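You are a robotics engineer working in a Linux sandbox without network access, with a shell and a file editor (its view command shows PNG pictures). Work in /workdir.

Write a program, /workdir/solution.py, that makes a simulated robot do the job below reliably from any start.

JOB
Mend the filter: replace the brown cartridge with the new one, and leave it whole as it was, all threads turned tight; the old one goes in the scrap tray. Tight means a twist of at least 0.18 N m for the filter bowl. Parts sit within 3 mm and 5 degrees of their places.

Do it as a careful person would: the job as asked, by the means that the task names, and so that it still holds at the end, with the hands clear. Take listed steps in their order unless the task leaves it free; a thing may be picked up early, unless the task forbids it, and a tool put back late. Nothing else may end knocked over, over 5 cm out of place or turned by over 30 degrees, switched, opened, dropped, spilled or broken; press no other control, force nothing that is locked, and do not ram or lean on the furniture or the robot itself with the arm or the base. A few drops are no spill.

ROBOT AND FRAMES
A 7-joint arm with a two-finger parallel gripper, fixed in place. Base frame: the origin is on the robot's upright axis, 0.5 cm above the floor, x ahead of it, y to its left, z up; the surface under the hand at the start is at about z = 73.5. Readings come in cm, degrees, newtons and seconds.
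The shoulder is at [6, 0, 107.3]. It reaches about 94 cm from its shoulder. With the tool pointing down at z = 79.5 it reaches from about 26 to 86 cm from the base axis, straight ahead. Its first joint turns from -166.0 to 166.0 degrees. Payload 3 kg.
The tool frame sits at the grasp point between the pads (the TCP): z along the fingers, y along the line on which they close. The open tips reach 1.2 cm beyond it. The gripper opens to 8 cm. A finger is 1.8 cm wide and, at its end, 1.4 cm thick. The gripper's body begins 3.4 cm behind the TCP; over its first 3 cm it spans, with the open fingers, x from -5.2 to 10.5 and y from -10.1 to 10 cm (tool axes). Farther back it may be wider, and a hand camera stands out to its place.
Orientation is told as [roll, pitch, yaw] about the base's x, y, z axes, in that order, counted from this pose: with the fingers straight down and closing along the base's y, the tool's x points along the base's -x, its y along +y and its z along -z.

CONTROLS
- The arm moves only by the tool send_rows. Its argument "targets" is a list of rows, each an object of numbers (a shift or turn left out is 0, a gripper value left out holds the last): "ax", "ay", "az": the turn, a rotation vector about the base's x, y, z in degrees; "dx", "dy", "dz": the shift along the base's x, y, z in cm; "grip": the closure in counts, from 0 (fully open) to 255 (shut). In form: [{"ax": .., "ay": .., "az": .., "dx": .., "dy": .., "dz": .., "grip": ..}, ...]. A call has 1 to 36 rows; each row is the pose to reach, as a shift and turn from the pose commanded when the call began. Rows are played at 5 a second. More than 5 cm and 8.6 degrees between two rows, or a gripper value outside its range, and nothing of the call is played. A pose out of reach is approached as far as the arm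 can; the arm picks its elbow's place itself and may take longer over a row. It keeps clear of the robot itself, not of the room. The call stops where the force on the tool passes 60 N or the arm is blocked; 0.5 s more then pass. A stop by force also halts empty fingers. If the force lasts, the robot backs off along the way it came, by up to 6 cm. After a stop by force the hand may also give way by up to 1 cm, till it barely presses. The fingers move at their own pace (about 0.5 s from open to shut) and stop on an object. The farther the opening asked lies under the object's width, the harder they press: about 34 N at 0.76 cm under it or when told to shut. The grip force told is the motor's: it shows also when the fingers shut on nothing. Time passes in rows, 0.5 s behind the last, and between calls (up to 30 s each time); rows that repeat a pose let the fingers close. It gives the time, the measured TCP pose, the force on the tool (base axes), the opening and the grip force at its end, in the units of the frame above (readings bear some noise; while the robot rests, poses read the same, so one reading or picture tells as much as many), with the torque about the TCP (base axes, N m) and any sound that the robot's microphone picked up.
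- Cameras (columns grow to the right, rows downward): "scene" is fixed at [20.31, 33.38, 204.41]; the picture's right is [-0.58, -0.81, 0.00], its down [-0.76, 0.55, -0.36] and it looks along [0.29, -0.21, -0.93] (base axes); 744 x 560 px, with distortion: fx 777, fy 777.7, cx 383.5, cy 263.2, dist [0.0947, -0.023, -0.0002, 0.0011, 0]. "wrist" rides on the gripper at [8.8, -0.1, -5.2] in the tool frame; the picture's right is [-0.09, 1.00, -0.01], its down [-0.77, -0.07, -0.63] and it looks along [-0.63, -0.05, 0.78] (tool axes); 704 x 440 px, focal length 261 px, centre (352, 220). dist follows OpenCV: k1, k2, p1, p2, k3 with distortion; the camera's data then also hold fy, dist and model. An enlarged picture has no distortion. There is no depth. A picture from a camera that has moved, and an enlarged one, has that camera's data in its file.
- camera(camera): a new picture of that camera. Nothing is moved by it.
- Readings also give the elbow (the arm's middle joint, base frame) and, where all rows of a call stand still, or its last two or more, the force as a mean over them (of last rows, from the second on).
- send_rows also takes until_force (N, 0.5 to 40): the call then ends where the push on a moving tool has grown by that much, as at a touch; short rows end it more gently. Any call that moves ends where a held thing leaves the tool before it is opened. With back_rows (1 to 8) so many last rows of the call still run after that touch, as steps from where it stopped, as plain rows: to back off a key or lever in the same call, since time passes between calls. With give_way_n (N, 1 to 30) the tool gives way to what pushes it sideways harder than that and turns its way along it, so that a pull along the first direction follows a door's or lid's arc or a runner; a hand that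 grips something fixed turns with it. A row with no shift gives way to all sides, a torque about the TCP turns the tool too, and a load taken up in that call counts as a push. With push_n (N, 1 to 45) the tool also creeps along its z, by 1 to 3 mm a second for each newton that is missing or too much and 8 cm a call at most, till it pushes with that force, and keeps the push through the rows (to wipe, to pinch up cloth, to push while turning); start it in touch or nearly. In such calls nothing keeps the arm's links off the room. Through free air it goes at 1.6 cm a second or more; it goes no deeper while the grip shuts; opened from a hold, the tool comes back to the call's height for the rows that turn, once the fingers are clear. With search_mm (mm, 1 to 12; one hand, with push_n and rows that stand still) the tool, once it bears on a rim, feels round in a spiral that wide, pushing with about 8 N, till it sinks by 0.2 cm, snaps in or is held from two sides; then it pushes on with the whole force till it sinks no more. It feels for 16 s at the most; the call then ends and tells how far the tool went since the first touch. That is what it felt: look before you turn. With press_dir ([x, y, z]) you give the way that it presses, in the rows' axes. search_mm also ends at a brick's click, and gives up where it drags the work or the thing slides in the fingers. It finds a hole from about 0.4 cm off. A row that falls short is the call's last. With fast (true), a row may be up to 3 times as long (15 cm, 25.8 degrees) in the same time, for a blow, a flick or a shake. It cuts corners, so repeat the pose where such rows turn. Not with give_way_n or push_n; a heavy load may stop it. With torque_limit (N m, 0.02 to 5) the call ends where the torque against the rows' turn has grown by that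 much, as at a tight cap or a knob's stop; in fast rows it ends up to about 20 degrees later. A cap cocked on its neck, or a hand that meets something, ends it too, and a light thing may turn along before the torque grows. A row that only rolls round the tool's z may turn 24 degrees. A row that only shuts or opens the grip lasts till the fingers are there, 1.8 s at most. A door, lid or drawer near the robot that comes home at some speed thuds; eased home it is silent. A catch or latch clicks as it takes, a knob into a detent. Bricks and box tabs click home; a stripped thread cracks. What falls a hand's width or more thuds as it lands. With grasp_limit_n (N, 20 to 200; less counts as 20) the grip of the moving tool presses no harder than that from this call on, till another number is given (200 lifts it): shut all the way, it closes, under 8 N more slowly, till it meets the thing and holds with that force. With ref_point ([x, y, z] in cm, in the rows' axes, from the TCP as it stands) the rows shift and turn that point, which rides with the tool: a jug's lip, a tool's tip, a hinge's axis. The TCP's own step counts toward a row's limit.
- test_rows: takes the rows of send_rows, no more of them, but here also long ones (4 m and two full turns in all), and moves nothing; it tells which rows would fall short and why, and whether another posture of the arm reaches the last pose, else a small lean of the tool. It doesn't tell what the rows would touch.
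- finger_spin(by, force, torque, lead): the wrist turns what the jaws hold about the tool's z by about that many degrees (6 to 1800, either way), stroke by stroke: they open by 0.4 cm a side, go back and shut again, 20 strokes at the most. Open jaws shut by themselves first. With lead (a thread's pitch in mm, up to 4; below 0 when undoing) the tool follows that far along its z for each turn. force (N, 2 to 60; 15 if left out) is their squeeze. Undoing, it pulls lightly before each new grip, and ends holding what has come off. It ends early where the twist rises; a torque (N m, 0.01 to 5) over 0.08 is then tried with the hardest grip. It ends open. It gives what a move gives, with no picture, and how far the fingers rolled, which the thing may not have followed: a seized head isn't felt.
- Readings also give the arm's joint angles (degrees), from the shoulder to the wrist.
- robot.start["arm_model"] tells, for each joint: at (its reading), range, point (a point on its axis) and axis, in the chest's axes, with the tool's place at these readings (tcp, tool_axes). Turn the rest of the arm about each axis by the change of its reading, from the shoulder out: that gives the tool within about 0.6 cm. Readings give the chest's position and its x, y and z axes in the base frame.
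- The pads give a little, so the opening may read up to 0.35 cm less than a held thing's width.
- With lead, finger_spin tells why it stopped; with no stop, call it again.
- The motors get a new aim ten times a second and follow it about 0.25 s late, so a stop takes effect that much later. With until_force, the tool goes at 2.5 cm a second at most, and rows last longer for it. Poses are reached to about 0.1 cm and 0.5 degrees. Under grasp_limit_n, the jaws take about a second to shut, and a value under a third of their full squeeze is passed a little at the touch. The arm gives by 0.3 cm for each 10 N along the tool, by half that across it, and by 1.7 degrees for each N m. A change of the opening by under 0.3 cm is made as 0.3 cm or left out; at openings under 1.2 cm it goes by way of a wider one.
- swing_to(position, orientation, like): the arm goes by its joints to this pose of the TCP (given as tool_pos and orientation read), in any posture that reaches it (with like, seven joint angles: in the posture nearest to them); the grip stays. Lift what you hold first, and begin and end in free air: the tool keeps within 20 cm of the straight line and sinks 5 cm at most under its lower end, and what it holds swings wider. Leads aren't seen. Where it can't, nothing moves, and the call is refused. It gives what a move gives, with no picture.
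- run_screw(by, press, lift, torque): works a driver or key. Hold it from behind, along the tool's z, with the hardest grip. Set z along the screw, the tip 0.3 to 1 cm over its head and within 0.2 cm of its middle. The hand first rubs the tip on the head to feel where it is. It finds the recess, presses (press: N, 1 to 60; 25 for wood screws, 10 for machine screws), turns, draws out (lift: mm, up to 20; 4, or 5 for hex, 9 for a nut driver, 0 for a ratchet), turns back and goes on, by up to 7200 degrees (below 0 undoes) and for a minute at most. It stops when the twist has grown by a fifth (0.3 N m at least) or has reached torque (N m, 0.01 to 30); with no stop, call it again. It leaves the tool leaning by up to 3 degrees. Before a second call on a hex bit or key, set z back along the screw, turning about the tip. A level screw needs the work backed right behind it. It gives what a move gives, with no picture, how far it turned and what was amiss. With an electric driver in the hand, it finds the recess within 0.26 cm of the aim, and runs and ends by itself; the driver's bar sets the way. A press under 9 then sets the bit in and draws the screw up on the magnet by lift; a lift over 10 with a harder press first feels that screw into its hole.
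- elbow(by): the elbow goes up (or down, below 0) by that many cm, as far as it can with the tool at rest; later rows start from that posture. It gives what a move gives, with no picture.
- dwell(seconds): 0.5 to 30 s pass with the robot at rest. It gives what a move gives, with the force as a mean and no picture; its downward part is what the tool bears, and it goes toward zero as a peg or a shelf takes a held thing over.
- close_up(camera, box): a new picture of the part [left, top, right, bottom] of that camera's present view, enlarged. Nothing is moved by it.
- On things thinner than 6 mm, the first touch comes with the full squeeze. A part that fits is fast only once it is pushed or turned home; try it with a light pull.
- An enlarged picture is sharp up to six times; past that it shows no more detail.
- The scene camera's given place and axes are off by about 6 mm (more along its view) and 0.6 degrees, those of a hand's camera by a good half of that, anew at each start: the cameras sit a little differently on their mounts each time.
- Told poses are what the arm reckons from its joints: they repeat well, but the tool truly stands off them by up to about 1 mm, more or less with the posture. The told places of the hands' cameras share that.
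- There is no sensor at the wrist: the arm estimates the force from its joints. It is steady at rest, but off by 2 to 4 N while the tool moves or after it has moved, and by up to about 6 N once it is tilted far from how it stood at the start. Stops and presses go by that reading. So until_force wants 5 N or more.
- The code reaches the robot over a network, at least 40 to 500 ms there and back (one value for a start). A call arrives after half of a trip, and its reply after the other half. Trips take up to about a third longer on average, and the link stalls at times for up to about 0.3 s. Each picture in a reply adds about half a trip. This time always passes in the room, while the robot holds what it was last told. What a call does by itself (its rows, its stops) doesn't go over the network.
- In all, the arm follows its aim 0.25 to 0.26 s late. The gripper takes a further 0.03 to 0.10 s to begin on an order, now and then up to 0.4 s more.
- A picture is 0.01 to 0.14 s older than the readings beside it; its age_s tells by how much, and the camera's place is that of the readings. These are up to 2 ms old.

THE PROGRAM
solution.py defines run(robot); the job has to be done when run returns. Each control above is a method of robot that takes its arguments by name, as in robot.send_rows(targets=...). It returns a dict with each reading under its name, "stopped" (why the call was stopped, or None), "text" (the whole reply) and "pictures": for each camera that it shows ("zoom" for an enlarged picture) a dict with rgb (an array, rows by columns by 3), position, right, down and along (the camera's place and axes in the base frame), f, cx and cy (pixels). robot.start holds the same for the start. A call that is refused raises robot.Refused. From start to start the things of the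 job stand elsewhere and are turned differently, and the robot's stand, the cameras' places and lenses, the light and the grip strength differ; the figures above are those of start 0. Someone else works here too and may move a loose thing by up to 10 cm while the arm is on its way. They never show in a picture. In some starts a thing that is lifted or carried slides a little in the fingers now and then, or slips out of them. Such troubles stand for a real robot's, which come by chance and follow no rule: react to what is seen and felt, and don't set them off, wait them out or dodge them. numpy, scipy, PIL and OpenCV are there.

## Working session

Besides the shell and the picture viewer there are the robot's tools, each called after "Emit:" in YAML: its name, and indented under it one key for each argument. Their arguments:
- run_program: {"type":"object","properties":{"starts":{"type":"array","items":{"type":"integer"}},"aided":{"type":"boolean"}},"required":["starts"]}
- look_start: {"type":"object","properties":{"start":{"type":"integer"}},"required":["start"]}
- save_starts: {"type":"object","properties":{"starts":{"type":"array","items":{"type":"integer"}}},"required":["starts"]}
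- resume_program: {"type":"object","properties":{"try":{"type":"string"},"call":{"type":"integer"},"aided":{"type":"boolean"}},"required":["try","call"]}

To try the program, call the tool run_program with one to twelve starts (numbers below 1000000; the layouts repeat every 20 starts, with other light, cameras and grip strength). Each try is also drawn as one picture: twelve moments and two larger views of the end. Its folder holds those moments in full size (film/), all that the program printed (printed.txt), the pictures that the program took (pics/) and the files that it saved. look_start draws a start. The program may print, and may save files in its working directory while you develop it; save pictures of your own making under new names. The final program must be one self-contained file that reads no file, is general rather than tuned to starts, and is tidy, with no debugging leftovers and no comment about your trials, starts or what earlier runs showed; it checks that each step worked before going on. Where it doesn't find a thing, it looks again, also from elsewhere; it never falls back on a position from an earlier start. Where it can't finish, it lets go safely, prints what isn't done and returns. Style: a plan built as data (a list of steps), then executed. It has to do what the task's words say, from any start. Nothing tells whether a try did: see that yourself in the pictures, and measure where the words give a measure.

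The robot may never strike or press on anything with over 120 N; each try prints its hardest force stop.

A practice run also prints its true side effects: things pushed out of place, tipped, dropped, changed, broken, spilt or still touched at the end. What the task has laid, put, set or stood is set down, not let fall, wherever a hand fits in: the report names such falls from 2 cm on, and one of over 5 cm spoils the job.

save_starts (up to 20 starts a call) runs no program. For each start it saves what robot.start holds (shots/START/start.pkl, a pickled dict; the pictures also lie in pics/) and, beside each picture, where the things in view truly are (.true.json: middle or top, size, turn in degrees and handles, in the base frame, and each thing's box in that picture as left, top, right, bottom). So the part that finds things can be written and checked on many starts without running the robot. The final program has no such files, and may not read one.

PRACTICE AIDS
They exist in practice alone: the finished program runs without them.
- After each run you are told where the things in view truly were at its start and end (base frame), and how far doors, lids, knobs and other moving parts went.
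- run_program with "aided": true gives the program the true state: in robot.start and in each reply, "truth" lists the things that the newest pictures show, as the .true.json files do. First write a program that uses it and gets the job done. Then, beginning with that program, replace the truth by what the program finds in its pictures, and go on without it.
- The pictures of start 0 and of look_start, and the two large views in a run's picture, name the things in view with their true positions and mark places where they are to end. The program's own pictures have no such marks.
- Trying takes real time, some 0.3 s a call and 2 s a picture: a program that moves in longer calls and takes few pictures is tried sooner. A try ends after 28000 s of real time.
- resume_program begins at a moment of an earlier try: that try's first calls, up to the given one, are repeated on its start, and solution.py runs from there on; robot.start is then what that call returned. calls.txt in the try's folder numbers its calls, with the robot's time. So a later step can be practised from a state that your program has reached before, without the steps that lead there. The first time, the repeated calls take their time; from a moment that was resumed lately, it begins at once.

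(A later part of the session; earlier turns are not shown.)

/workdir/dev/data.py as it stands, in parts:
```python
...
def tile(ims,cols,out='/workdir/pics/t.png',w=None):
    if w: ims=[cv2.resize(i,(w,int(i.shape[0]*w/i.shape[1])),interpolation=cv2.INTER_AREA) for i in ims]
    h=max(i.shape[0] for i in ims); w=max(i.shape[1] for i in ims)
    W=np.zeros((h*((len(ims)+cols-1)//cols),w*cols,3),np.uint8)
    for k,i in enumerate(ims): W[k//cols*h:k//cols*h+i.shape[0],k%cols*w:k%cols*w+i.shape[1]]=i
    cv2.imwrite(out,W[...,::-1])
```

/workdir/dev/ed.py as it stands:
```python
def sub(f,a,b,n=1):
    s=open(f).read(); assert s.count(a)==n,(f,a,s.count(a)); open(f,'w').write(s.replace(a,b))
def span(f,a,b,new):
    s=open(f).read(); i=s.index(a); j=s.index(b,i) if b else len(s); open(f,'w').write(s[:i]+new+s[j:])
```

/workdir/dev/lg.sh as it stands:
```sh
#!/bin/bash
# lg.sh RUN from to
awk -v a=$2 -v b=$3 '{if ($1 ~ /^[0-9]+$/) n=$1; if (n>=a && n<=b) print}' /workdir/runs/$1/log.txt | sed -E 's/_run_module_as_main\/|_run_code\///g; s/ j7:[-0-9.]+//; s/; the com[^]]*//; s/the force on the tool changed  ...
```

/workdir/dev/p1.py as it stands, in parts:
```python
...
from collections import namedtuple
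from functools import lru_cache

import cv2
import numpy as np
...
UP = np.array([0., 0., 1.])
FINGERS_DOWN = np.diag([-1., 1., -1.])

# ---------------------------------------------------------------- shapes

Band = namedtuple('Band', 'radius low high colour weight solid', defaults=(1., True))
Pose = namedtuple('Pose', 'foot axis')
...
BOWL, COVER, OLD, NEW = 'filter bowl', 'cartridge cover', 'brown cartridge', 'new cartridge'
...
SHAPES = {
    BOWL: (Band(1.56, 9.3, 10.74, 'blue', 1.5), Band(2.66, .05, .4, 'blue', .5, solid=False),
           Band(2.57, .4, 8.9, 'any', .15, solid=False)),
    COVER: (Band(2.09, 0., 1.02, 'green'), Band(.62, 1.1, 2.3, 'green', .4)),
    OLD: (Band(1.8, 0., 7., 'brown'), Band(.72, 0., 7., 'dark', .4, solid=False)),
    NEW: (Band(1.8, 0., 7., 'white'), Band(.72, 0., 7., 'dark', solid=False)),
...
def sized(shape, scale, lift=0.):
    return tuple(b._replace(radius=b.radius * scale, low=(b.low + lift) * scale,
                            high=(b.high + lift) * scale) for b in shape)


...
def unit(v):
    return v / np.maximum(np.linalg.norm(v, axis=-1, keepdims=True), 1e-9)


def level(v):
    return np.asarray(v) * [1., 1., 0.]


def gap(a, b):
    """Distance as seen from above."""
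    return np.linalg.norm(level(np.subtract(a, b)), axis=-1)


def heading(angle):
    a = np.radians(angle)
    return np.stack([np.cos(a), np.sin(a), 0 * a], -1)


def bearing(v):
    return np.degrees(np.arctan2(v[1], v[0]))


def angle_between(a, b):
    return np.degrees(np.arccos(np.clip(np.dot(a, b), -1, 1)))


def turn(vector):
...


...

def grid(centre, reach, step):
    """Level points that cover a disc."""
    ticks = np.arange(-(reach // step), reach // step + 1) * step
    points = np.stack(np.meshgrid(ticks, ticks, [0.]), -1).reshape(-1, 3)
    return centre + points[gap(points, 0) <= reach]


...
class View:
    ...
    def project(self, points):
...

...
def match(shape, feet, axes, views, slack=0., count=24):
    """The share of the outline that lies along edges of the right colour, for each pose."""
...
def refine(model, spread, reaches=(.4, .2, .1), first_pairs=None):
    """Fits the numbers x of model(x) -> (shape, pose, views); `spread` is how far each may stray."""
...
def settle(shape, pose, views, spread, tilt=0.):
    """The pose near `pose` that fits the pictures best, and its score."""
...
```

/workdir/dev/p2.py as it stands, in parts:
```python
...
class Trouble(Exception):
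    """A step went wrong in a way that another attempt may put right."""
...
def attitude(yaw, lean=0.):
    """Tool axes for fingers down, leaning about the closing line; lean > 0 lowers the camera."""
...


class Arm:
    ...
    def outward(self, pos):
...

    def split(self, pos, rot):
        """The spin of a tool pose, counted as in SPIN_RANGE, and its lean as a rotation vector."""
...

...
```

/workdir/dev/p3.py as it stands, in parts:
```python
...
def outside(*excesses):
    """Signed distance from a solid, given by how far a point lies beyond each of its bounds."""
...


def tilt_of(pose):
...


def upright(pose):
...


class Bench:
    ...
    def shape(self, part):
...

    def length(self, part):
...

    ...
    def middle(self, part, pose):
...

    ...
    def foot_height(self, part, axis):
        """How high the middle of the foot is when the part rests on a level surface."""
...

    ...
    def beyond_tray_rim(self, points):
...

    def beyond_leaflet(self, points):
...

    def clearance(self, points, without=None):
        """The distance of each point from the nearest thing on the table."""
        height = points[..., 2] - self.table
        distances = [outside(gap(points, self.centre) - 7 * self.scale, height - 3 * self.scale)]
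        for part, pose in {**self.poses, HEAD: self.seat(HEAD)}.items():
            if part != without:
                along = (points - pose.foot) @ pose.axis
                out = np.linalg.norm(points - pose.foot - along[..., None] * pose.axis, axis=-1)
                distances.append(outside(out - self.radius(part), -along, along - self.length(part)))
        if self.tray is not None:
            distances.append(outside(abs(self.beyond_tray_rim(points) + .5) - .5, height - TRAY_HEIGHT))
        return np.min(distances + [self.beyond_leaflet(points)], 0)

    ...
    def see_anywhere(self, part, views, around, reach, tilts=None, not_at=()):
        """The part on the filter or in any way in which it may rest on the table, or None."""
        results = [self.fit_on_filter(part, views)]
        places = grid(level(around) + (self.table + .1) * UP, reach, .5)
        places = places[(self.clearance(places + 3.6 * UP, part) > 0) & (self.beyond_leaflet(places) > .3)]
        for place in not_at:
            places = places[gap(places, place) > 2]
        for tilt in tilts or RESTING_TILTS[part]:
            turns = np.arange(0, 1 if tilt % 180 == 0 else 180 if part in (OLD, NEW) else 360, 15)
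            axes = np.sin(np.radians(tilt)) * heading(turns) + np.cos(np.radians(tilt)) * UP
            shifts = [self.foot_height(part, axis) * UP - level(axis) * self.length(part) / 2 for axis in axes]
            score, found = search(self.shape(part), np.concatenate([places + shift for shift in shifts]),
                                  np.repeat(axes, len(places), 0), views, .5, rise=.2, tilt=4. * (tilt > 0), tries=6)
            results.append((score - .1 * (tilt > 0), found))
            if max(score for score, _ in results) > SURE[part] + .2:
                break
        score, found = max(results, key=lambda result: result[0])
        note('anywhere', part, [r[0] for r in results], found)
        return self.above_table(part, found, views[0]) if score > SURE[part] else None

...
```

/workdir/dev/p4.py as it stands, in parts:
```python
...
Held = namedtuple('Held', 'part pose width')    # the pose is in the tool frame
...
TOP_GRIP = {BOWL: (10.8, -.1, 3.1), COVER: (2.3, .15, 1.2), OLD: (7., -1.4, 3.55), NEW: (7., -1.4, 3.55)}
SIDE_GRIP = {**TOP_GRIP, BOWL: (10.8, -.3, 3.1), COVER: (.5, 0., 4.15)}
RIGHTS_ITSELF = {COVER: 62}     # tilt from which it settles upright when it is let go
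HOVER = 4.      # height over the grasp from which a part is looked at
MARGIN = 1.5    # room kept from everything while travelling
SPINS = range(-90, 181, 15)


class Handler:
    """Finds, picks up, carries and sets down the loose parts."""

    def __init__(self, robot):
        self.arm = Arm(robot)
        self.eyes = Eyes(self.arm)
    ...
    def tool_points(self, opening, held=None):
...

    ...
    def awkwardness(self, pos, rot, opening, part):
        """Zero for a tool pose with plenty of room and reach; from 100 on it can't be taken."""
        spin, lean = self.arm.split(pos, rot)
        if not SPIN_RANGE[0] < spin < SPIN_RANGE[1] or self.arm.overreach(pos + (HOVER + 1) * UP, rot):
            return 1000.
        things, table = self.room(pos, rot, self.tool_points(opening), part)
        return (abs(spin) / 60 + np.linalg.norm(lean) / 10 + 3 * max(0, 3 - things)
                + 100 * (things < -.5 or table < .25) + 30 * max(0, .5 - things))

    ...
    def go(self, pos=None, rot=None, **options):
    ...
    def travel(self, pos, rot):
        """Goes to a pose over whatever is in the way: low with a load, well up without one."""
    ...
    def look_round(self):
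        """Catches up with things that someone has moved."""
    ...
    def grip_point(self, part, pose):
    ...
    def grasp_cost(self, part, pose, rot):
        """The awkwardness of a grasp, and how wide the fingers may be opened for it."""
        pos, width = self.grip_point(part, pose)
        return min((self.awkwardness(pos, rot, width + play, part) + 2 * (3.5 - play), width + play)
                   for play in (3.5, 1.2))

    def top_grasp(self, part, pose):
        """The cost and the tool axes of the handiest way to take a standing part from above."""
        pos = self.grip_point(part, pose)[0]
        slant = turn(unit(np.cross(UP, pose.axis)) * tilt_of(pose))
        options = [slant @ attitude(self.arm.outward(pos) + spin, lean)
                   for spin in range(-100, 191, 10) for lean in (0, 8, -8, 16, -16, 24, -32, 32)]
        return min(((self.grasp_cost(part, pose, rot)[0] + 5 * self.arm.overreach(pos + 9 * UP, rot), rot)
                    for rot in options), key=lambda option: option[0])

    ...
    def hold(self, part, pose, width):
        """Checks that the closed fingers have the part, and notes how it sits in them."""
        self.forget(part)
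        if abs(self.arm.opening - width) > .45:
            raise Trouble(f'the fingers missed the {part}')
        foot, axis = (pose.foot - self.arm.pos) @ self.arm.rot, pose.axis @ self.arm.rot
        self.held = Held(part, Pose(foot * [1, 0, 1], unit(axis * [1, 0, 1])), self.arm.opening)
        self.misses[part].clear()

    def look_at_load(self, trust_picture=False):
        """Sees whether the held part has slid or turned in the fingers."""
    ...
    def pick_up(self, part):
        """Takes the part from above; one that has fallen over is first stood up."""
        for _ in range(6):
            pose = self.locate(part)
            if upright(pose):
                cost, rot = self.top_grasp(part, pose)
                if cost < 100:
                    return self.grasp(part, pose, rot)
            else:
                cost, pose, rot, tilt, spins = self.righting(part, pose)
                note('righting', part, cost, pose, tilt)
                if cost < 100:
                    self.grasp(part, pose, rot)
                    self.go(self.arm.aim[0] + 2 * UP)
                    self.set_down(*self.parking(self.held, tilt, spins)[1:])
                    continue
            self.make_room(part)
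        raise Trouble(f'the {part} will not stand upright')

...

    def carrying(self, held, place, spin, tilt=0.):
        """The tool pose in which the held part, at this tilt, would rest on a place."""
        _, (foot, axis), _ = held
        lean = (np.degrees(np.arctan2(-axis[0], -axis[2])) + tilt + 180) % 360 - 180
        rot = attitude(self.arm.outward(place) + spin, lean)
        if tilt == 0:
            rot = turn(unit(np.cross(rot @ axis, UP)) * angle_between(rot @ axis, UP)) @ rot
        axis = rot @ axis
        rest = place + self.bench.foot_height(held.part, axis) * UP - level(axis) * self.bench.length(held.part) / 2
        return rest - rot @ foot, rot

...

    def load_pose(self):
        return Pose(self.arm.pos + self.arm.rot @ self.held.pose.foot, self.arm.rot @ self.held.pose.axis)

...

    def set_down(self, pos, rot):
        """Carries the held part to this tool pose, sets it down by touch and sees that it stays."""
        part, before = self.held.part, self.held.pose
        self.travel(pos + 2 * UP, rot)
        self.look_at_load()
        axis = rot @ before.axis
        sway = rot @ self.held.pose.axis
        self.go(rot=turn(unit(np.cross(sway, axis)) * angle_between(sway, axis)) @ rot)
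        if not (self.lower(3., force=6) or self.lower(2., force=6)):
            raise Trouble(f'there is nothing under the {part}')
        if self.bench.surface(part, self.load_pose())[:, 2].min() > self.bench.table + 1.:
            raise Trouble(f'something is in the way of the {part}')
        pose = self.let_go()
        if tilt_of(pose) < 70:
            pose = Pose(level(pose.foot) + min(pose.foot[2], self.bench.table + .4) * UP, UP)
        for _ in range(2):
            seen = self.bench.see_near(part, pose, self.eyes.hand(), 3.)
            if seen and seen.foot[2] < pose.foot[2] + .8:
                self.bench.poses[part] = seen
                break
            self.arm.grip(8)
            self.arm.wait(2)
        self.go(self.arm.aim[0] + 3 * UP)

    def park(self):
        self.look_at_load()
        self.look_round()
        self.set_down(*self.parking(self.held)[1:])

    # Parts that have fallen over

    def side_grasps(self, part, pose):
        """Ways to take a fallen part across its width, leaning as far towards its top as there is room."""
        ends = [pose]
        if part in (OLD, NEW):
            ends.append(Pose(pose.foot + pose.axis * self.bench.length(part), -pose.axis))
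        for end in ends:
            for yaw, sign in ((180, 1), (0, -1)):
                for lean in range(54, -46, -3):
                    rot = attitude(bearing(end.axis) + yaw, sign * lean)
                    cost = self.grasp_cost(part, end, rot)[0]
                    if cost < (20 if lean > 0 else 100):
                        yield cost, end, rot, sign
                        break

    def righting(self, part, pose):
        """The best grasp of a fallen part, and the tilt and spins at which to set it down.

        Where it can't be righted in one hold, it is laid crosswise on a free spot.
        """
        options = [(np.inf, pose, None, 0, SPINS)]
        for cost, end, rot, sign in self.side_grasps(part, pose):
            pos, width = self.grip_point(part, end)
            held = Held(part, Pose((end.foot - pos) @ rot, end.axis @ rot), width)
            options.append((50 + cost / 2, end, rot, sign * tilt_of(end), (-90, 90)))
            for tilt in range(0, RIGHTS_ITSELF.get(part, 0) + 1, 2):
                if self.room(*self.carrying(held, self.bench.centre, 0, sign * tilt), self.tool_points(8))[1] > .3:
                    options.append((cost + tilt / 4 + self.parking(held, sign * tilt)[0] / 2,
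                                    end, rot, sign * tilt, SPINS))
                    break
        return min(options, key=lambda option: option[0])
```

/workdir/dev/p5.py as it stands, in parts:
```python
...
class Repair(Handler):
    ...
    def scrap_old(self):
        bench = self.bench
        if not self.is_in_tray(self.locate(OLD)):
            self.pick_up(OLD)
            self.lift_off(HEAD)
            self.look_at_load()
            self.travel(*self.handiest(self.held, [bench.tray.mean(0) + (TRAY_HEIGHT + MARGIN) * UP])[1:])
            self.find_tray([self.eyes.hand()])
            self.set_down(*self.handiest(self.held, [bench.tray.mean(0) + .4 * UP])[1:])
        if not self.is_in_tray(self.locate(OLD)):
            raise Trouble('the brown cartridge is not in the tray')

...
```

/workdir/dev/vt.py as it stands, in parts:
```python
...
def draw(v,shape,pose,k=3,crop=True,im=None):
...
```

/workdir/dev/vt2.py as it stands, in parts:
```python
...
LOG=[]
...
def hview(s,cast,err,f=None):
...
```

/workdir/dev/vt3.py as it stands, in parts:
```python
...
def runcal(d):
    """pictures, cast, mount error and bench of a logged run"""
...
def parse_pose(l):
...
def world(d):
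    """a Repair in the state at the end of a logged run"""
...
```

```bash
cd /workdir && python3 dev/summ.py 019 | grep -v '^     Trying\|SCENE\|Not done' | cut -c1-210; grep -h astray runs/019*/log.txt | wc -l; grep -n 'T\[' runs/019_start13/log.txt | sed -E 's/ j7:[-0-9.]+//' | cut -c1-250; for k in 2 4 9; do echo == $k; grep -E '^# (anywhere|near|righting) filter' runs/019_start$k/log.txt | head -12 | cut -c1-140; done
```

```text
019_start0 t 476.8 calls 292 B [0.0, 0.0, 0.0, 0.0] C [0.0, 0.0, 0.0, 0.0] N [0.0, 0.0, 0.0, 0.0] T [0.0, 0.0, 0.0, 0.0] ['twist 0.64 0.14 ']
    ! 114 scrap_old/lift_off/rise ['stopped in row 3: the held thing left the tool; the commanded pose is now the me'] | O[64.8,6.4,80.7] t0 y-75
019_start1 t 448.1 calls 272 B [0.0, 0.0, 0.0, 0.0] C [0.0, 0.0, 0.0, 0.0] N [0.0, 0.0, 0.0, 0.0] T [0.0, 0.0, 0.0, 0.0] ['twist 0.74 0.2 ']
    ! 126 _run_code/scrap_old/travel ['stopped in row 5: the held thing left the tool; the commanded pose is now the me'] | O[62.5,-12.0,78.8] t174 y53
019_start2 t 389.2 calls 245 B [-10.4, -15.9, -6.6, 90.0] C [0.0, 0.0, 0.0, 0.0] N [0.0, 0.0, 0.0, 0.0] T [0.0, 0.0, 0.0, 0.0] []
019_start3 t 485.4 calls 264 B [0.0, 0.0, 0.0, 0.0] C [-0.1, -0.1, 0.0, 0.0] N [-0.1, 0.0, 0.0, 0.0] T [0.0, 0.0, 0.0, 0.0] ['twist 0.72 -0.05 ']
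019_start4 t 387.3 calls 188 B [13.0, -19.5, -7.1, 90.0] C [0.0, 0.0, 0.0, 0.0] N [11.2, 0.6, -4.0, 0.0] T [0.0, 0.0, 0.0, 0.0] []
019_start6 t 483.1 calls 254 B [-9.9, -14.8, -3.8, 0.0] C [-8.1, 0.2, -9.7, 138.0] N [-0.1, 0.1, 0.0, 0.0] T [0.0, 0.0, 0.0, 0.0] []
019_start7 t 421.1 calls 233 B [0.0, 0.0, 0.0, 0.0] C [0.0, -0.1, 0.0, 0.0] N [0.0, -0.1, 0.0, 0.0] T [0.0, 0.0, 0.0, 0.0] ['twist 0.66 -0.03 ']
019_start9 t 488.3 calls 275 B [-9.8, -5.3, -6.8, 90.0] C [0.0, 0.0, 0.0, 0.0] N [0.0, 0.0, 0.0, 0.0] T [0.0, 0.0, 0.0, 0.0] []
019_start10 t 620.3 calls 364 B [0.0, 0.0, 0.0, 0.0] C [0.1, -0.1, 0.0, 0.0] N [0.1, 0.0, 0.0, 180.0] T [0.0, 0.0, 0.0, 0.0] ['twist 1.21 -0.04 ']
    ! 144 install/fit_load/travel ['stopped in row 7: the held thing left the tool; the commanded pose is now the me'] | N[53.3,-46.9,76.3] t90 y24
    ! 160 pick_up/set_down/travel ['stopped in row 20: the held thing left the tool; the commanded pose is now the m'] | N[48.7,-40.9,76.3] t90 y100
    ! 236 install/fit_load/travel ['heard: thud'] | 
019_start13 t 377.6 calls 223 B [0.0, 0.0, 0.0, 0.0] C [0.0, 0.0, 0.0, 0.0] N [0.0, -0.1, 0.0, 0.0] T [-2.1, 6.8, 0.0, 0.0] ['twist 0.9 0.03 ']
0
5:3 _run_code/survey/travel  n=7 t3.3 [49.75,-5.02,107.86] [0.0,0.0,-6.5] F[-2.0,0.0,1.0] Tz0.12 w8.0 g0.1 | T[63.3,9.6,75.9] t0 y-74
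139:109 _run_code/scrap_old/travel  n=1 t173.3 [64.43,0.79,86.01] [1.4,35.5,-1.1] F[-0.6,-0.6,0.4] Tz-0.06 w8.0 g0.1 | O[64.3,5.8,76.1] t90 y-105 T[61.2,16.4,75.9] t0 y-101
== 2
# anywhere filter bowl [0.19,0.26,0.56] P([51.47, 33.1, 77.79] t92.3 b-103) err [0.11,0.05,0.17] tt90
# righting filter bowl 8.39 P([51.47, 33.1, 77.79] t92.3 b-103) 0 err [0.11,0.05,0.17] tt90
# near filter bowl 0.62 P([51.3, 33.21, 77.55] t90.8 b-102) err [0.01,0.15,0.07] tt90
# near filter bowl 0.7 P([51.32, 33.04, 77.23] t88.8 b-103) err [-0.03,-0.02,-0.05] tt90
# anywhere filter bowl [0.26,0.29,0.56] P([50.73, 33.29, 77.93] t92.4 b-101) err [-0.07,0.11,0.3] tt90
# righting filter bowl 8.42 P([50.73, 33.29, 77.93] t92.4 b-101) 0 err [-0.07,0.11,0.3] tt90
# near filter bowl 0.67 P([50.74, 33.27, 77.59] t90.7 b-102) err [-0.09,0.09,0.12] tt90
# near filter bowl 0.64 P([50.61, 33.29, 77.46] t90.1 b-101) err [-0.16,0.1,0.05] tt90
# anywhere filter bowl [0.25,0.26,0.55] P([51.15, 33.15, 77.89] t92.1 b-102) err [-0.04,0.09,0.29] tt90
# righting filter bowl 8.38 P([51.15, 33.15, 77.89] t92.1 b-102) 0 err [-0.04,0.09,0.29] tt90
# near filter bowl 0.64 P([51.25, 33.23, 77.59] t90.4 b-103) err [0.02,0.17,0.15] tt90
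# near filter bowl 0.6 P([51.07, 33.13, 77.54] t90.4 b-102) err [-0.11,0.06,0.1] tt90
== 4
# anywhere filter bowl [0.05,0.23,0.29] P([70.81, -3.61, 77.02] t90.3 b63) err [-2.32,-9.65,0.29] tt90
# anywhere filter bowl [0.07,0.26,0.26] P([57.67, 27.57, 74.34] t0.0 b0) err [-18.13,16.27,3.54] tt90
# anywhere filter bowl [0.04,0.21,0.33] P([74.58, 5.53, 76.68] t88.7 b73) err [0.49,-0.13,0.11] tt90
# anywhere filter bowl [0.03,0.19,0.29] P([67.84, 38.63, 77.13] t93.2 b-134) err [-12.11,23.15,0.09] tt90
# anywhere filter bowl [0.03,0.14,0.13] P([55.16, 30.57, 73.95] t0.0 b0) err [-20.64,19.27,3.15] tt90
# anywhere filter bowl [0.04,0.27,0.2] P([60.99, 26.99, 73.86] t0.0 b0) err [-14.81,15.69,3.06] tt90
# anywhere filter bowl [0.04,0.23,0.28] P([81.19, 26.21, 76.73] t88.6 b-109) err [3.4,9.35,0.18] tt90
# anywhere filter bowl [0.05,0.2,0.26] P([70.69, -3.55, 77.02] t90.2 b62) err [-2.39,-9.62,0.29] tt90
# anywhere filter bowl [0.06,0.25,0.26] P([75.13, 5.55, 76.67] t87.6 b76) err [0.66,-0.0,0.21] tt90
# anywhere filter bowl [0.04,0.24,0.34] P([74.38, 5.54, 76.79] t89.4 b72) err [0.39,-0.14,0.15] tt90
# anywhere filter bowl [0.04,0.22,0.1] P([53.51, 25.44, 73.69] t0.0 b0) err [-22.29,14.14,2.89] tt90
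# anywhere filter bowl [0.03,0.2,0.12] P([56.19, 31.02, 73.7] t0.0 b0) err [-19.61,19.72,2.9] tt90
== 9
# near filter bowl 0.64 P([35.66, 34.44, 73.87] t0.0 b0) err [-0.04,0.04,0.07] tt0
# near filter bowl 0.0 P([34.86, 32.64, 73.87] t0.0 b0) err [-0.84,-1.76,0.07] tt0
# near filter bowl 0.0 P([36.66, 33.49, 73.88] t0.0 b0) err [0.96,-0.91,0.08] tt0
# near filter bowl 0.64 P([35.67, 34.47, 73.85] t0.0 b0) err [-0.03,0.07,0.05] tt0
# near filter bowl 0.55 P([35.64, 34.43, 73.92] t0.0 b0) err [-0.06,0.03,0.12] tt0
# anywhere filter bowl [0.18,0.26,0.34] P([45.22, 21.72, 76.93] t91.8 b89) err [1.9,-9.28,0.05] tt90
# anywhere filter bowl [0.06,0.19,0.37] P([43.66, 30.99, 76.39] t86.9 b93) err [-0.13,-0.03,-0.01] tt90
# anywhere filter bowl [0.03,0.28,0.43] P([43.18, 31.12, 76.59] t89.8 b90) err [-0.31,0.12,-0.1] tt90
# righting filter bowl inf P([43.17, 31.07, 76.69] t89.8 b90) 0 err [-0.32,0.07,0.0] tt90
# anywhere filter bowl [0.28,0.27,0.34] P([45.08, 21.71, 77.0] t92.1 b88) err [1.82,-9.3,0.09] tt90
# anywhere filter bowl [0.05,0.18,0.19] P([45.65, 21.37, 76.62] t87.5 b93) err [1.89,-9.64,0.17] tt90
# anywhere filter bowl [0.04,0.28,0.44] P([43.24, 31.19, 76.5] t89.7 b91) err [-0.28,0.19,-0.17] tt90
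```

```bash
cd /workdir && n=$(grep -B1 -m1 '^# righting' -B3 runs/019_start2/log.txt | grep -oE '^[0-9]+' | tail -1); dev/lg.sh 019_start2 $((n+1)) $((n+9)); cd dev; cat > t12.py <<'E'
from vt3 import *
ims=[]
for j,part,pick in ((2,B,[0]),(4,B,[0,2]),(9,B,[0,2])):
    d=f'/workdir/runs/019_start{j}'; r,S,cast,err=world(d); b=r.bench; L=open(d+'/log.txt').read().split('\n')
    I=[i for i,x in enumerate(L) if x.startswith('# anywhere '+part)]
    for k in pick:
        pose=parse_pose(L[I[k]]); n=int(L[I[k]-1].split()[0]); s=[x for x in S if x['n']==n][0]; v=hview(s,cast,err)
        im=draw(v,b.shape(part),pose,3,False); c=(v.project(np.array(s['T'][part]['centre']))*3).astype(int); im=np.pad(im,((250,250),(250,250),(0,0))); ims.append(im[c[1]:c[1]+500,c[0]:c[0]+500])
    if j==2: ims.append(cv2.resize([x for x in S if x['n']==n+6][0]['pic']['rgb'][:,130:570],(500,500)))
tile(ims,3)
E
python3 t12.py
```

```text
178 pick_up/grasp/grip  grasp=30 n=1 t274.9 [60.23,43.72,90.73] [-0.2,-8.5,39.2] F[-1.0,-0.3,-1.6] Tz-0.08 w6.59 g0.1 | 
179 pick_up/grasp/travel  n=14 t278.2 [49.07,23.05,81.94] [0.1,-30.0,76.4] F[0.3,1.9,1.0] Tz0.1 w6.59 g0.1 | 
180 pick_up/grasp/hand wrist | 
# near B 0.62 P([51.3, 33.21, 77.55] t90.8 b-102) err [0.01,0.15,0.07] tt90
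181 install/pick_up/grasp  n=1 t279.3 [49.07,23.08,81.83] [0.2,-29.9,77.2] F[-0.2,1.3,0.4] Tz0.17 w6.59 g0.2 | 
182 install/pick_up/grasp  until=8 n=4 t281.5 [49.03,23.1,77.93] [0.2,-30.0,77.2] F[0.3,1.1,1.4] Tz0.08 w6.59 g0.1 | 
183 pick_up/grasp/hand wrist | 
# near B 0.7 P([51.32, 33.04, 77.23] t88.8 b-103) err [-0.03,-0.02,-0.05] tt90
184 pick_up/grasp/grip  grasp=30 n=1 t283.3 [49.01,23.1,77.94] [0.2,-29.9,77.2] F[0.1,1.0,1.3] Tz0.08 w5.18 g25.2 | B[50.1,27.8,77.3] t90 y-12
185 make_safe/grip  grasp=30 n=1 t284.2 [49.01,23.1,77.94] [0.2,-29.9,77.2] F[0.1,1.0,1.3] Tz0.09 w6.66 g0.1 | B[49.7,27.9,77.4] t90 y-13
186 make_safe/rise  until=15 n=2 t286.4 [49.01,23.11,81.93] [0.2,-29.9,77.1] F[1.1,1.3,0.0] Tz0.04 w6.66 g0.0 | 
```

View /workdir/pics/t.png

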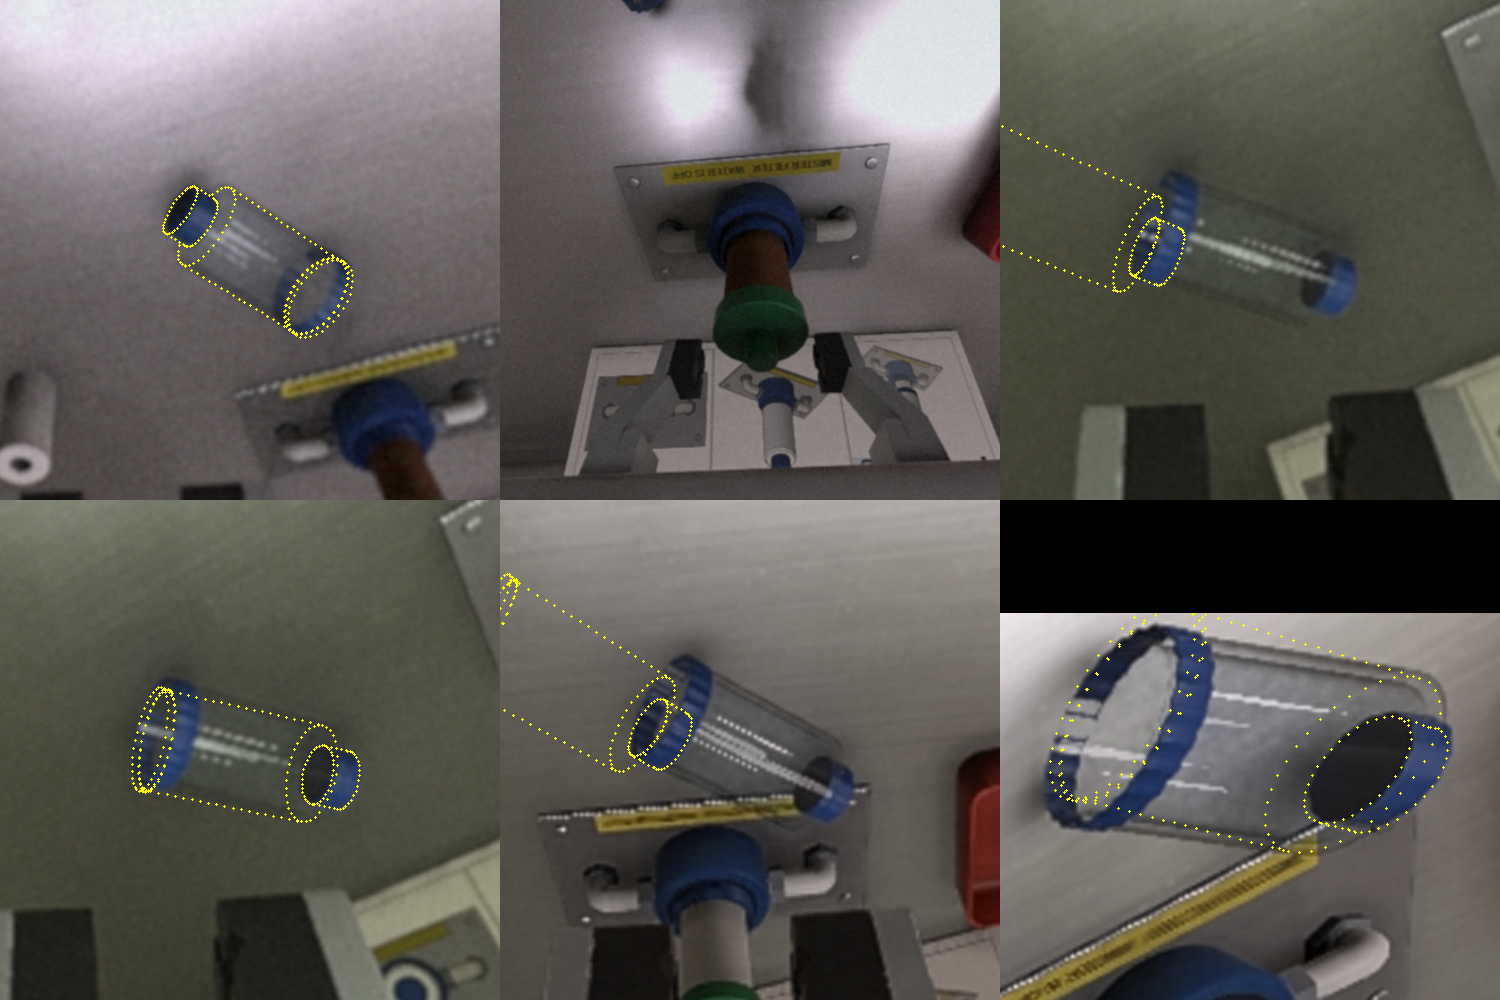

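```bash
cd /workdir/dev && cat > t13.py <<'E'
from vt3 import *
import p1
V={'old':SHAPES[B],
 'a':(Band(1.56,9.3,10.74,'blue',1.5),Band(2.5,.05,1.05,'blue',.8,solid=False),Band(2.57,1.05,8.9,'any',.15,solid=False)),
 'b':(Band(1.56,9.3,10.74,'blue',1.5),Band(2.55,.05,1.0,'blue',.5,solid=False),Band(2.57,1.0,8.9,'any',.15,solid=False))}
cases=[]
for d in sorted(glob.glob('/workdir/runs/019_start[2349]'))+sorted(glob.glob('/workdir/runs/017_start[4-8]')):
    S,cast,err,b=runcal(d); L=open(d+'/log.txt').read().split('\n'); byn={s['n']:s for s in S}
    for i,l in enumerate(L):
        if re.match('# (near|load|on filter|anywhere) filter bowl',l) and L[i-1][0].isdigit() and 'wrist' in L[i-1]:
            e=np.array(ast.literal_eval(l.split('err ')[1].split()[0]))
            if abs(e).max()<.7:
                p=parse_pose(l); cases.append((l.split()[1]+('' if upright(p) else '-lying'),p,hview(byn[int(L[i-1].split()[0])],cast,err),b.scale))
fits={}
for kind,p,v,s in cases:
    if kind.startswith(('near','load')):
        def model(x): return sized((V['a'][0],Band(2.55+x[0],.05,1.0+x[1],'blue',1.,False)),s),Pose(p.foot+x[2:5],p.axis),[v]
        fits.setdefault(kind,[]).append(refine(model,[.1,.2,.1,.1,.1])[:2]+[2.55,1.0])
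for k in fits: print(k,np.median(fits[k],0),np.std(fits[k],0))
for name,sh in V.items():
    R={}
    for kind,p,v,s in cases: R.setdefault(kind,[]).append(settle(sized(sh,s),p,[v],(.2,.2,.2),0. if upright(p) else 4.)[0])
    print(name,{k:np.percentile(x,[0,50]).round(2).tolist() for k,x in R.items()})
for j in (4,9):
    d=f'/workdir/runs/019_start{j}'; r,S,cast,err=world(d); b=r.bench; P=[x for x in S if x['tag'] and 'locate' in x['tag'] and x['T'][B]['tilt']>50]
    for k in (0,2,4):
        vs=[hview(x,cast,err) for x in P[k:k+2]]; c=np.array(P[k]['T'][B]['centre']); out=[]
        for name,sh in V.items():
            SHAPES[B]=sh; b.see_anywhere(B,vs,c,14); a=LOG[-1]; out.append('%s %.2f e%.1f'%(name,max(a[2]),np.linalg.norm(b.middle(B,a[3])-c)))
        print(j,k,out)
E
python3 t13.py
```

```text
bash:  4881 Killed                     python3 t13.py
```

```bash
cd /workdir/dev && free -g | head -2 && python3 - <<'E'
s=open('t13.py').read()
a=s.index('cases=[]'); b=s.index('for j in (4,9)')
s=s[:a]+'''fits={}; R={n:{} for n in V}
for d in sorted(glob.glob('/workdir/runs/019_start[2349]'))+sorted(glob.glob('/workdir/runs/017_start[4-8]')):
    S,cast,err,b=runcal(d); L=open(d+'/log.txt').read().split('\\n'); byn={s['n']:s for s in S}; s=b.scale
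    for i,l in enumerate(L):
        if re.match('# (near|load|on filter|anywhere) filter bowl',l) and L[i-1][0].isdigit() and 'wrist' in L[i-1]:
            e=np.array(ast.literal_eval(l.split('err ')[1].split()[0]))
            if abs(e).max()<.7:
                p=parse_pose(l); kind=l.split()[1]+('' if upright(p) else '-lying'); v=hview(byn[int(L[i-1].split()[0])],cast,err)
                if kind.startswith(('near','load')):
                    def model(x): return sized((V['a'][0],Band(2.55+x[0],.05,1.0+x[1],'blue',1.,False)),s),Pose(p.foot+x[2:5],p.axis),[v]
                    try: fits.setdefault(kind,[]).append(refine(model,[.1,.2,.1,.1,.1])[:2]+[2.55,1.0])
                    except ValueError: pass
                for name,sh in V.items(): R[name].setdefault(kind,[]).append(settle(sized(sh,s),p,[v],(.2,.2,.2),0. if upright(p) else 4.)[0])
for k in fits: print(k,np.median(fits[k],0),np.std(fits[k],0))
for name in V: print(name,{k:np.percentile(x,[10,50]).round(2).tolist() for k,x in R[name].items()})
'''+s[b:]
open('t13.py','w').write(s)
E
python3 t13.py
```

```text
               total        used        free      shared  buff/cache   available
Mem:               3           0           3           0           0           3
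load [2.67 1.21] [0.03 0.18]
near-lying [2.51 0.99] [0.11 0.1 ]
near [2.68 1.22] [0.03 0.04]
old {'on': [0.41, 0.52], 'load': [0.44, 0.52], 'anywhere-lying': [0.39, 0.62], 'near-lying': [0.61, 0.65], 'anywhere': [0.72, 0.72], 'near': [0.54, 0.63]}
a {'on': [0.39, 0.5], 'load': [0.35, 0.41], 'anywhere-lying': [0.41, 0.63], 'near-lying': [0.54, 0.61], 'anywhere': [0.66, 0.66], 'near': [0.44, 0.51]}
b {'on': [0.43, 0.54], 'load': [0.38, 0.45], 'anywhere-lying': [0.41, 0.64], 'near-lying': [0.61, 0.66], 'anywhere': [0.72, 0.72], 'near': [0.49, 0.6]}
4 0 ['old 0.29 e9.9', 'a 0.32 e0.4', 'b 0.31 e0.4']
4 2 ['old 0.26 e0.6', 'a 0.33 e0.6', 'b 0.32 e0.7']
4 4 ['old 0.31 e10.0', 'a 0.38 e0.4', 'b 0.38 e0.5']
9 0 ['old 0.31 e9.5', 'a 0.33 e0.1', 'b 0.34 e9.5']
9 2 ['old 0.29 e6.3', 'a 0.41 e0.1', 'b 0.41 e0.1']
9 4 ['old 0.44 e0.3', 'a 0.45 e0.3', 'b 0.48 e0.3']
```

```bash
cd /workdir/dev && python3 - <<'E'
s=open('t13.py').read()
a=s.index("V={"); b=s.index('fits={}')
s=s[:a]+'''V={'c':(Band(1.56,9.3,10.74,'blue',1.5),Band(2.66,.05,1.2,'blue',.6,solid=False),Band(2.57,1.2,8.9,'any',.15,solid=False)),
 'd':(Band(1.56,9.3,10.74,'blue',1.5),Band(2.66,.05,1.2,'blue',1.,solid=False),Band(2.57,1.2,8.9,'any',.15,solid=False))}
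'''+s[b:]
open('t13.py','w').write(s)
E
python3 t13.py | tail -8; cat t3.py | head -30
```

```text
from vt import *
sh=assembly([BOWL,COVER,OLD,HEAD],1.07)
g=grid(np.array([6,0,73.5]),88,.7); g=g[gap(g,[6,0,0])>35]
for j in range(40):
    d,T=start(j); o=''
    F=next((T[k]['centre'] for k in(B,C,O) if k in T),None)
    for c in('scene','wrist'):
        t=time.time(); v=View(d['pictures'][c]); m,p=search(sh,g,UP,[v],.7,rise=.5)
        e=gap(p.foot,F) if p is not None and F else -1
        m2=search(sh,g[gap(g,F)>5],UP,[v],.7,rise=.5)[0] if F else m
        o+='  %s %.2f err %5.1f other %.2f %.1fs'%(c,m,e,m2,time.time()-t)
    print(j,o)Traceback (most recent call last):
  File "/workdir/dev/t13.py", line 15, in <module>
    try: fits.setdefault(kind,[]).append(refine(model,[.1,.2,.1,.1,.1])[:2]+[2.55,1.0])
                                         ~~~~~~^^^^^^^^^^^^^^^^^^^^^^^^
  File "/workdir/dev/p1.py", line 268, in refine
    shape, pose, views = model(x * spread)
                         ~~~~~^^^^^^^^^^^^
  File "/workdir/dev/t13.py", line 14, in model
    def model(x): return sized((V['a'][0],Band(2.55+x[0],.05,1.0+x[1],'blue',1.,False)),s),Pose(p.foot+x[2:5],p.axis),[v]
                                ~^^^^^
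KeyError: 'a'
```

```bash
cd /workdir/dev && sed -i "s/V\['a'\]/V['c']/" t13.py && python3 t13.py | tail -8
```

```text
c {'on': [0.44, 0.53], 'load': [0.41, 0.49], 'anywhere-lying': [0.4, 0.65], 'near-lying': [0.6, 0.62], 'anywhere': [0.7, 0.7], 'near': [0.53, 0.61]}
d {'on': [0.41, 0.49], 'load': [0.38, 0.47], 'anywhere-lying': [0.38, 0.63], 'near-lying': [0.53, 0.56], 'anywhere': [0.64, 0.64], 'near': [0.5, 0.56]}
4 0 ['c 0.31 e0.3', 'd 0.31 e0.3']
4 2 ['c 0.33 e0.6', 'd 0.33 e0.6']
4 4 ['c 0.39 e0.4', 'd 0.38 e0.3']
9 0 ['c 0.38 e0.1', 'd 0.41 e0.1']
9 2 ['c 0.44 e0.0', 'd 0.45 e0.0']
9 4 ['c 0.49 e0.3', 'd 0.61 e0.0']
```

```bash
cd /workdir/dev && python3 - <<'E'
from ed import *
sub('p1.py',"""Band(2.66, .05, .4, 'blue', .5, solid=False),
           Band(2.57, .4, 8.9,""","""Band(2.66, .05, 1.2, 'blue', .6, solid=False),
           Band(2.57, 1.2, 8.9,""")
sub('p3.py','results.append((score - .1 * (tilt > 0), found))','results.append((score - .1 * (tilt > 0 and part != BOWL), found))')
sub('p3.py','''        distances = [outside(gap(points, self.centre) - 7 * self.scale, height - 3 * self.scale)]
''','''        distances = [self.beyond_pipes(points), self.beyond_leaflet(points)]
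''')
sub('p3.py','np.min(distances + [self.beyond_leaflet(points)], 0)','np.min(distances, 0)')
sub('p3.py','''    def clearance(self''','''    def beyond_pipes(self, points):
        """The filter's pipes run out to both sides, roughly along the leaflet."""
        out = gap(points, self.centre)
        aside = out if self.leaflet is None else abs((points - self.centre) @ self.leaflet.side)
        ahead = np.sqrt(abs(out ** 2 - aside ** 2))
        return outside(out - 7 * self.scale, points[..., 2] - self.table - 3 * self.scale, ahead - .45 * aside - 1.3)

    def clearance(self''')
sub('p4.py','BOWL: (10.8, -.3, 3.1), COVER: (.5, 0., 4.15)','BOWL: (8.2, 0., 5.2), COVER: (.5, 0., 4.15)')
sub('p4.py','''        return min((self.awkwardness(pos, rot, width + play, part) + 2 * (3.5 - play), width + play)
                   for play in (3.5, 1.2))
''','''        width += 3.3 * abs(pose.axis @ rot[:, 1])
        wide, narrow = min(width + 3.5, 8), min(width + 1.2, 8)
        return min((self.awkwardness(pos, rot, wide, part), wide),
                   (self.awkwardness(pos, rot, narrow, part) + 5, narrow))
''')
sub('p4.py','''        if abs(self.arm.opening - width) > .45:
            raise Trouble(f'the fingers missed the {part}')
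''','''        if abs(self.arm.opening - width) > .45 + 3 * abs(pose.axis @ self.arm.rot[:, 1]):
            raise Trouble(f'the fingers missed the {part}')
''')
span('p4.py','    def carrying','    def load_pose','''    def carrying(self, held, place, spin, lean=None):
        """The tool pose in which the held part would rest on a place: upright, unless a lean is given."""
        _, (foot, axis), _ = held
        rot = attitude(self.arm.outward(place) + spin, upright_lean(held) if lean is None else lean)
        if lean is None:
            rot = aligning(rot @ axis, UP) @ rot
        axis = rot @ axis
        rest = place + self.bench.foot_height(held.part, axis) * UP - level(axis) * self.bench.length(held.part) / 2
        return rest - rot @ foot, rot

    def handiest(self, held, places, costs=(0,), lean=None, spins=SPINS):
        """The cost and the tool pose of the best way to bring the held part to one of the places."""
        best = np.inf, None, None
        for place, cost in zip(places, costs):
            for spin in spins:
                if cost < best[0]:
                    pos, rot = self.carrying(held, place, spin, lean)
                    total = cost + self.awkwardness(pos, rot, min(held.width + 3.5, 8), held.part)
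                    best = min(best, (total, pos, rot), key=first)
        return best

    def parking(self, held, lean=None, spins=SPINS):
        """The cost and the tool pose for setting the held part on a free spot near the filter."""
        bench = self.bench
        ahead = heading(self.arm.outward(bench.centre)) if bench.leaflet is None else -unit(level(bench.leaflet.normal))
        spots = grid(bench.centre, 25, 2.5)
        forward = (spots - bench.centre) @ ahead
        spots = spots[(forward > -18) & (forward < 3) & (gap(spots, self.arm.shoulder) < 70)]
        room = np.minimum(bench.clearance(spots + 2 * UP, held.part), bench.beyond_tray_rim(spots))
        costs = .25 * (12 - room).clip(0) ** 2 + .15 * gap(spots, bench.centre) + IMPOSSIBLE * (room < 4)
        order = costs.argsort()[:40]
        return self.handiest(held, spots[order], costs[order], lean, spins)

''')
span('p4.py','    def park(self)',None,'''    def park(self):
        """Sets the held part on a free spot, tilted as it is if it isn't upright."""
        self.look_at_load()
        self.look_round()
        lean = None if upright(self.load_pose()) else -np.degrees(np.arcsin(self.arm.rot[2, 0]))
        self.set_down(*self.parking(self.held, lean))

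    # Parts that have fallen over

    def side_grasps(self, part, pose, skew, leans):
        """Ways to take a fallen part across its width, each with the first of the leans that has room."""
        ends = [pose]
        if part in (OLD, NEW):
            ends.append(Pose(pose.foot + pose.axis * self.bench.length(part), -pose.axis))
        for end in ends:
            for yaw, sign in ((180, 1), (0, -1)):
                for lean in leans:
                    rot = attitude(bearing(end.axis) + yaw + skew, sign * lean)
                    cost = self.grasp_cost(part, end, rot)[0]
                    if cost < (20 if lean > 0 else IMPOSSIBLE):
                        yield cost, end, rot, sign * lean
                        break

    def righting(self, part, pose):
        """The cost, pose and tool axes for taking a fallen part, and the lean and spins for setting it down.

        The hand leans towards the part's top, and then the other way.  If that doesn't right
        the part, it is laid crosswise on a free spot, where the hand has more room.
        """
        options = [(np.inf, pose, None, None, None)]
        for cost, end, rot, lean in self.side_grasps(part, pose, 0, range(54, -22, -3)):
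            pos, width = self.grip_point(part, end)
            held = Held(part, Pose((end.foot - pos) @ rot, end.axis @ rot), width)
            ideal = upright_lean(held)
            for final in ideal + np.sign(lean - ideal) * np.arange(0, RIGHTS_ITSELF.get(part, 1), 2):
                if self.room(*self.carrying(held, self.bench.centre, 0, final), self.tool_points(8))[1] > .3:
                    total = cost + abs(final - ideal) / 4 + self.parking(held, final)[0]
                    options.append((total, end, rot, final, SPINS))
                    break
        for skew in range(-MOST_SKEW[part], MOST_SKEW[part] + 1, 15):
            for leans in ((0,), (20,), (-20,), (40,), (-40,)):
                options += [(50 + cost / 4 + abs(skew) / 4, end, rot, lean, (-90, 90))
                            for cost, end, rot, lean in self.side_grasps(part, pose, skew, leans)]
        return min(options, key=first)
''')
sub('p4.py','''RIGHTS_ITSELF = {COVER: 62}     # tilt from which it settles upright when it is let go
''','''RIGHTS_ITSELF = {COVER: 63}     # tilt under which it settles upright when it is let go
MOST_SKEW = {BOWL: 15, COVER: 90, OLD: 30, NEW: 30}     # angle by which closing fingers can swivel it
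''')
sub('p4.py','''SPINS = range(-90, 181, 15)
''','''SPINS = range(-90, 181, 15)
IMPOSSIBLE = 100    # cost from which a tool pose can't be taken


def upright_lean(held):
    """The lean of the hand at which the held part stands upright."""
    return np.degrees(np.arctan2(-held.pose.axis[0], -held.pose.axis[2]))
''')
sub('p1.py','''def grid(centre''','''def aligning(a, b):
    """The shortest turn that takes one direction to another."""
    return turn(unit(np.cross(a, b)) * angle_between(a, b))


def grid(centre''')
sub('p1.py','from functools import lru_cache\n','from functools import lru_cache\nfrom operator import itemgetter\n')
sub('p1.py','FINGERS_DOWN = np.diag([-1., 1., -1.])\n','FINGERS_DOWN = np.diag([-1., 1., -1.])\nfirst = itemgetter(0)\n')
import re
for f in ('p1.py','p3.py','p4.py'):
    s=open(f).read(); s=re.sub(r'key=lambda (\w+): \1\[0\]','key=first',s); open(f,'w').write(s)
sub('p4.py','turn(unit(np.cross(UP, pose.axis)) * tilt_of(pose))','aligning(UP, pose.axis)')
sub('p4.py','''"""Zero for a tool pose with plenty of room and reach; from 100 on it can't be taken."""''','''"""The cost of a tool pose: zero with the fingers straight down and plenty of room and reach."""''')
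sub('p4.py','return 1000.','return 10. * IMPOSSIBLE')
sub('p4.py','+ 100 * (things','+ IMPOSSIBLE * (things')
sub('p4.py','cost < 100','cost < IMPOSSIBLE',3)
sub('p4.py','cost, pose, rot, tilt, spins = self.righting','cost, pose, rot, lean, spins = self.righting')
sub('p4.py',"cost, pose, tilt)","cost, pose, lean, spins)")
sub('p4.py','self.set_down(*self.parking(self.held, tilt, spins)[1:])','self.set_down(*self.parking(self.held, lean, spins))')
sub('p4.py','def set_down(self, pos, rot):','def set_down(self, cost, pos, rot):')
sub('p4.py','''        self.travel(pos + 2 * UP, rot)
        self.look_at_load()
        axis = rot @ before.axis
        sway = rot @ self.held.pose.axis
        self.go(rot=turn(unit(np.cross(sway, axis)) * angle_between(sway, axis)) @ rot)
''','''        if cost >= IMPOSSIBLE:
            raise Trouble(f'the hand has no room or reach to set the {part} down')
        self.travel(pos + 2 * UP, rot)
        self.look_at_load()
        self.go(rot=aligning(rot @ self.held.pose.axis, rot @ before.axis) @ rot)
''')
sub('p5.py','[bench.tray.mean(0) + .4 * UP])[1:])','[bench.tray.mean(0) + .4 * UP]))')
E
cat > t11.py <<'E'
from vt3 import *
for run,j,part in ((18,0,O),(18,13,O),(18,1,C),(18,10,C),(19,6,C),(19,9,B),(19,2,B)):
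    d=f'/workdir/runs/0{run}_start{j}'; r,S,cast,err=world(d); b=r.bench
    l=[x for x in open(d+'/log.txt') if x.startswith(('# anywhere ' if run==18 else '# righting ')+part)][-1]; pose=parse_pose(l); pose.foot[2]=b.table+b.foot_height(part,pose.axis); b.poses[part]=pose
    t=time.time(); o=r.righting(part,pose); print(j,round(o[0],1),o[3:],(r.arm.split(pose.foot,o[2]),round(pose.axis@o[2][:,1],2)) if o[2] is not None else None,'%.1fs'%(time.time()-t))
E
python3 t11.py; ./build.sh dev drop.py
```

```text
0 30.2 (np.float64(-70.9), range(-90, 181, 15)) ((np.float64(174.3175907867199), array([-3.43, 17.67,  0.  ])), np.float64(-0.0)) 0.5s
13 32.5 (np.float64(-76.0), range(-90, 181, 15)) ((np.float64(3.081156023769637), array([  1.05, -14.96,   0.  ])), np.float64(0.0)) 1.1s
1 inf (None, None) None 0.2s
10 52.0 (-20, (-90, 90)) ((np.float64(71.0606859216276), array([-14.14,  14.14,   0.  ])), np.float64(-0.0)) 0.2s
6 55.8 (0, (-90, 90)) ((np.float64(-58.45547838929076), array([ 0., -0.,  0.])), np.float64(0.0)) 0.2s
9 22.8 (np.float64(41.99999999999999), range(-90, 181, 15)) ((np.float64(65.63673821523605), array([-47.88,  -3.35,   0.  ])), np.float64(0.0)) 0.5s
2 13.0 (np.float64(-62.199999999999996), range(-90, 181, 15)) ((np.float64(42.53184058439149), array([29.45, -5.72,  0.  ])), np.float64(0.0)) 0.5s
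1530 ../solution.py
```

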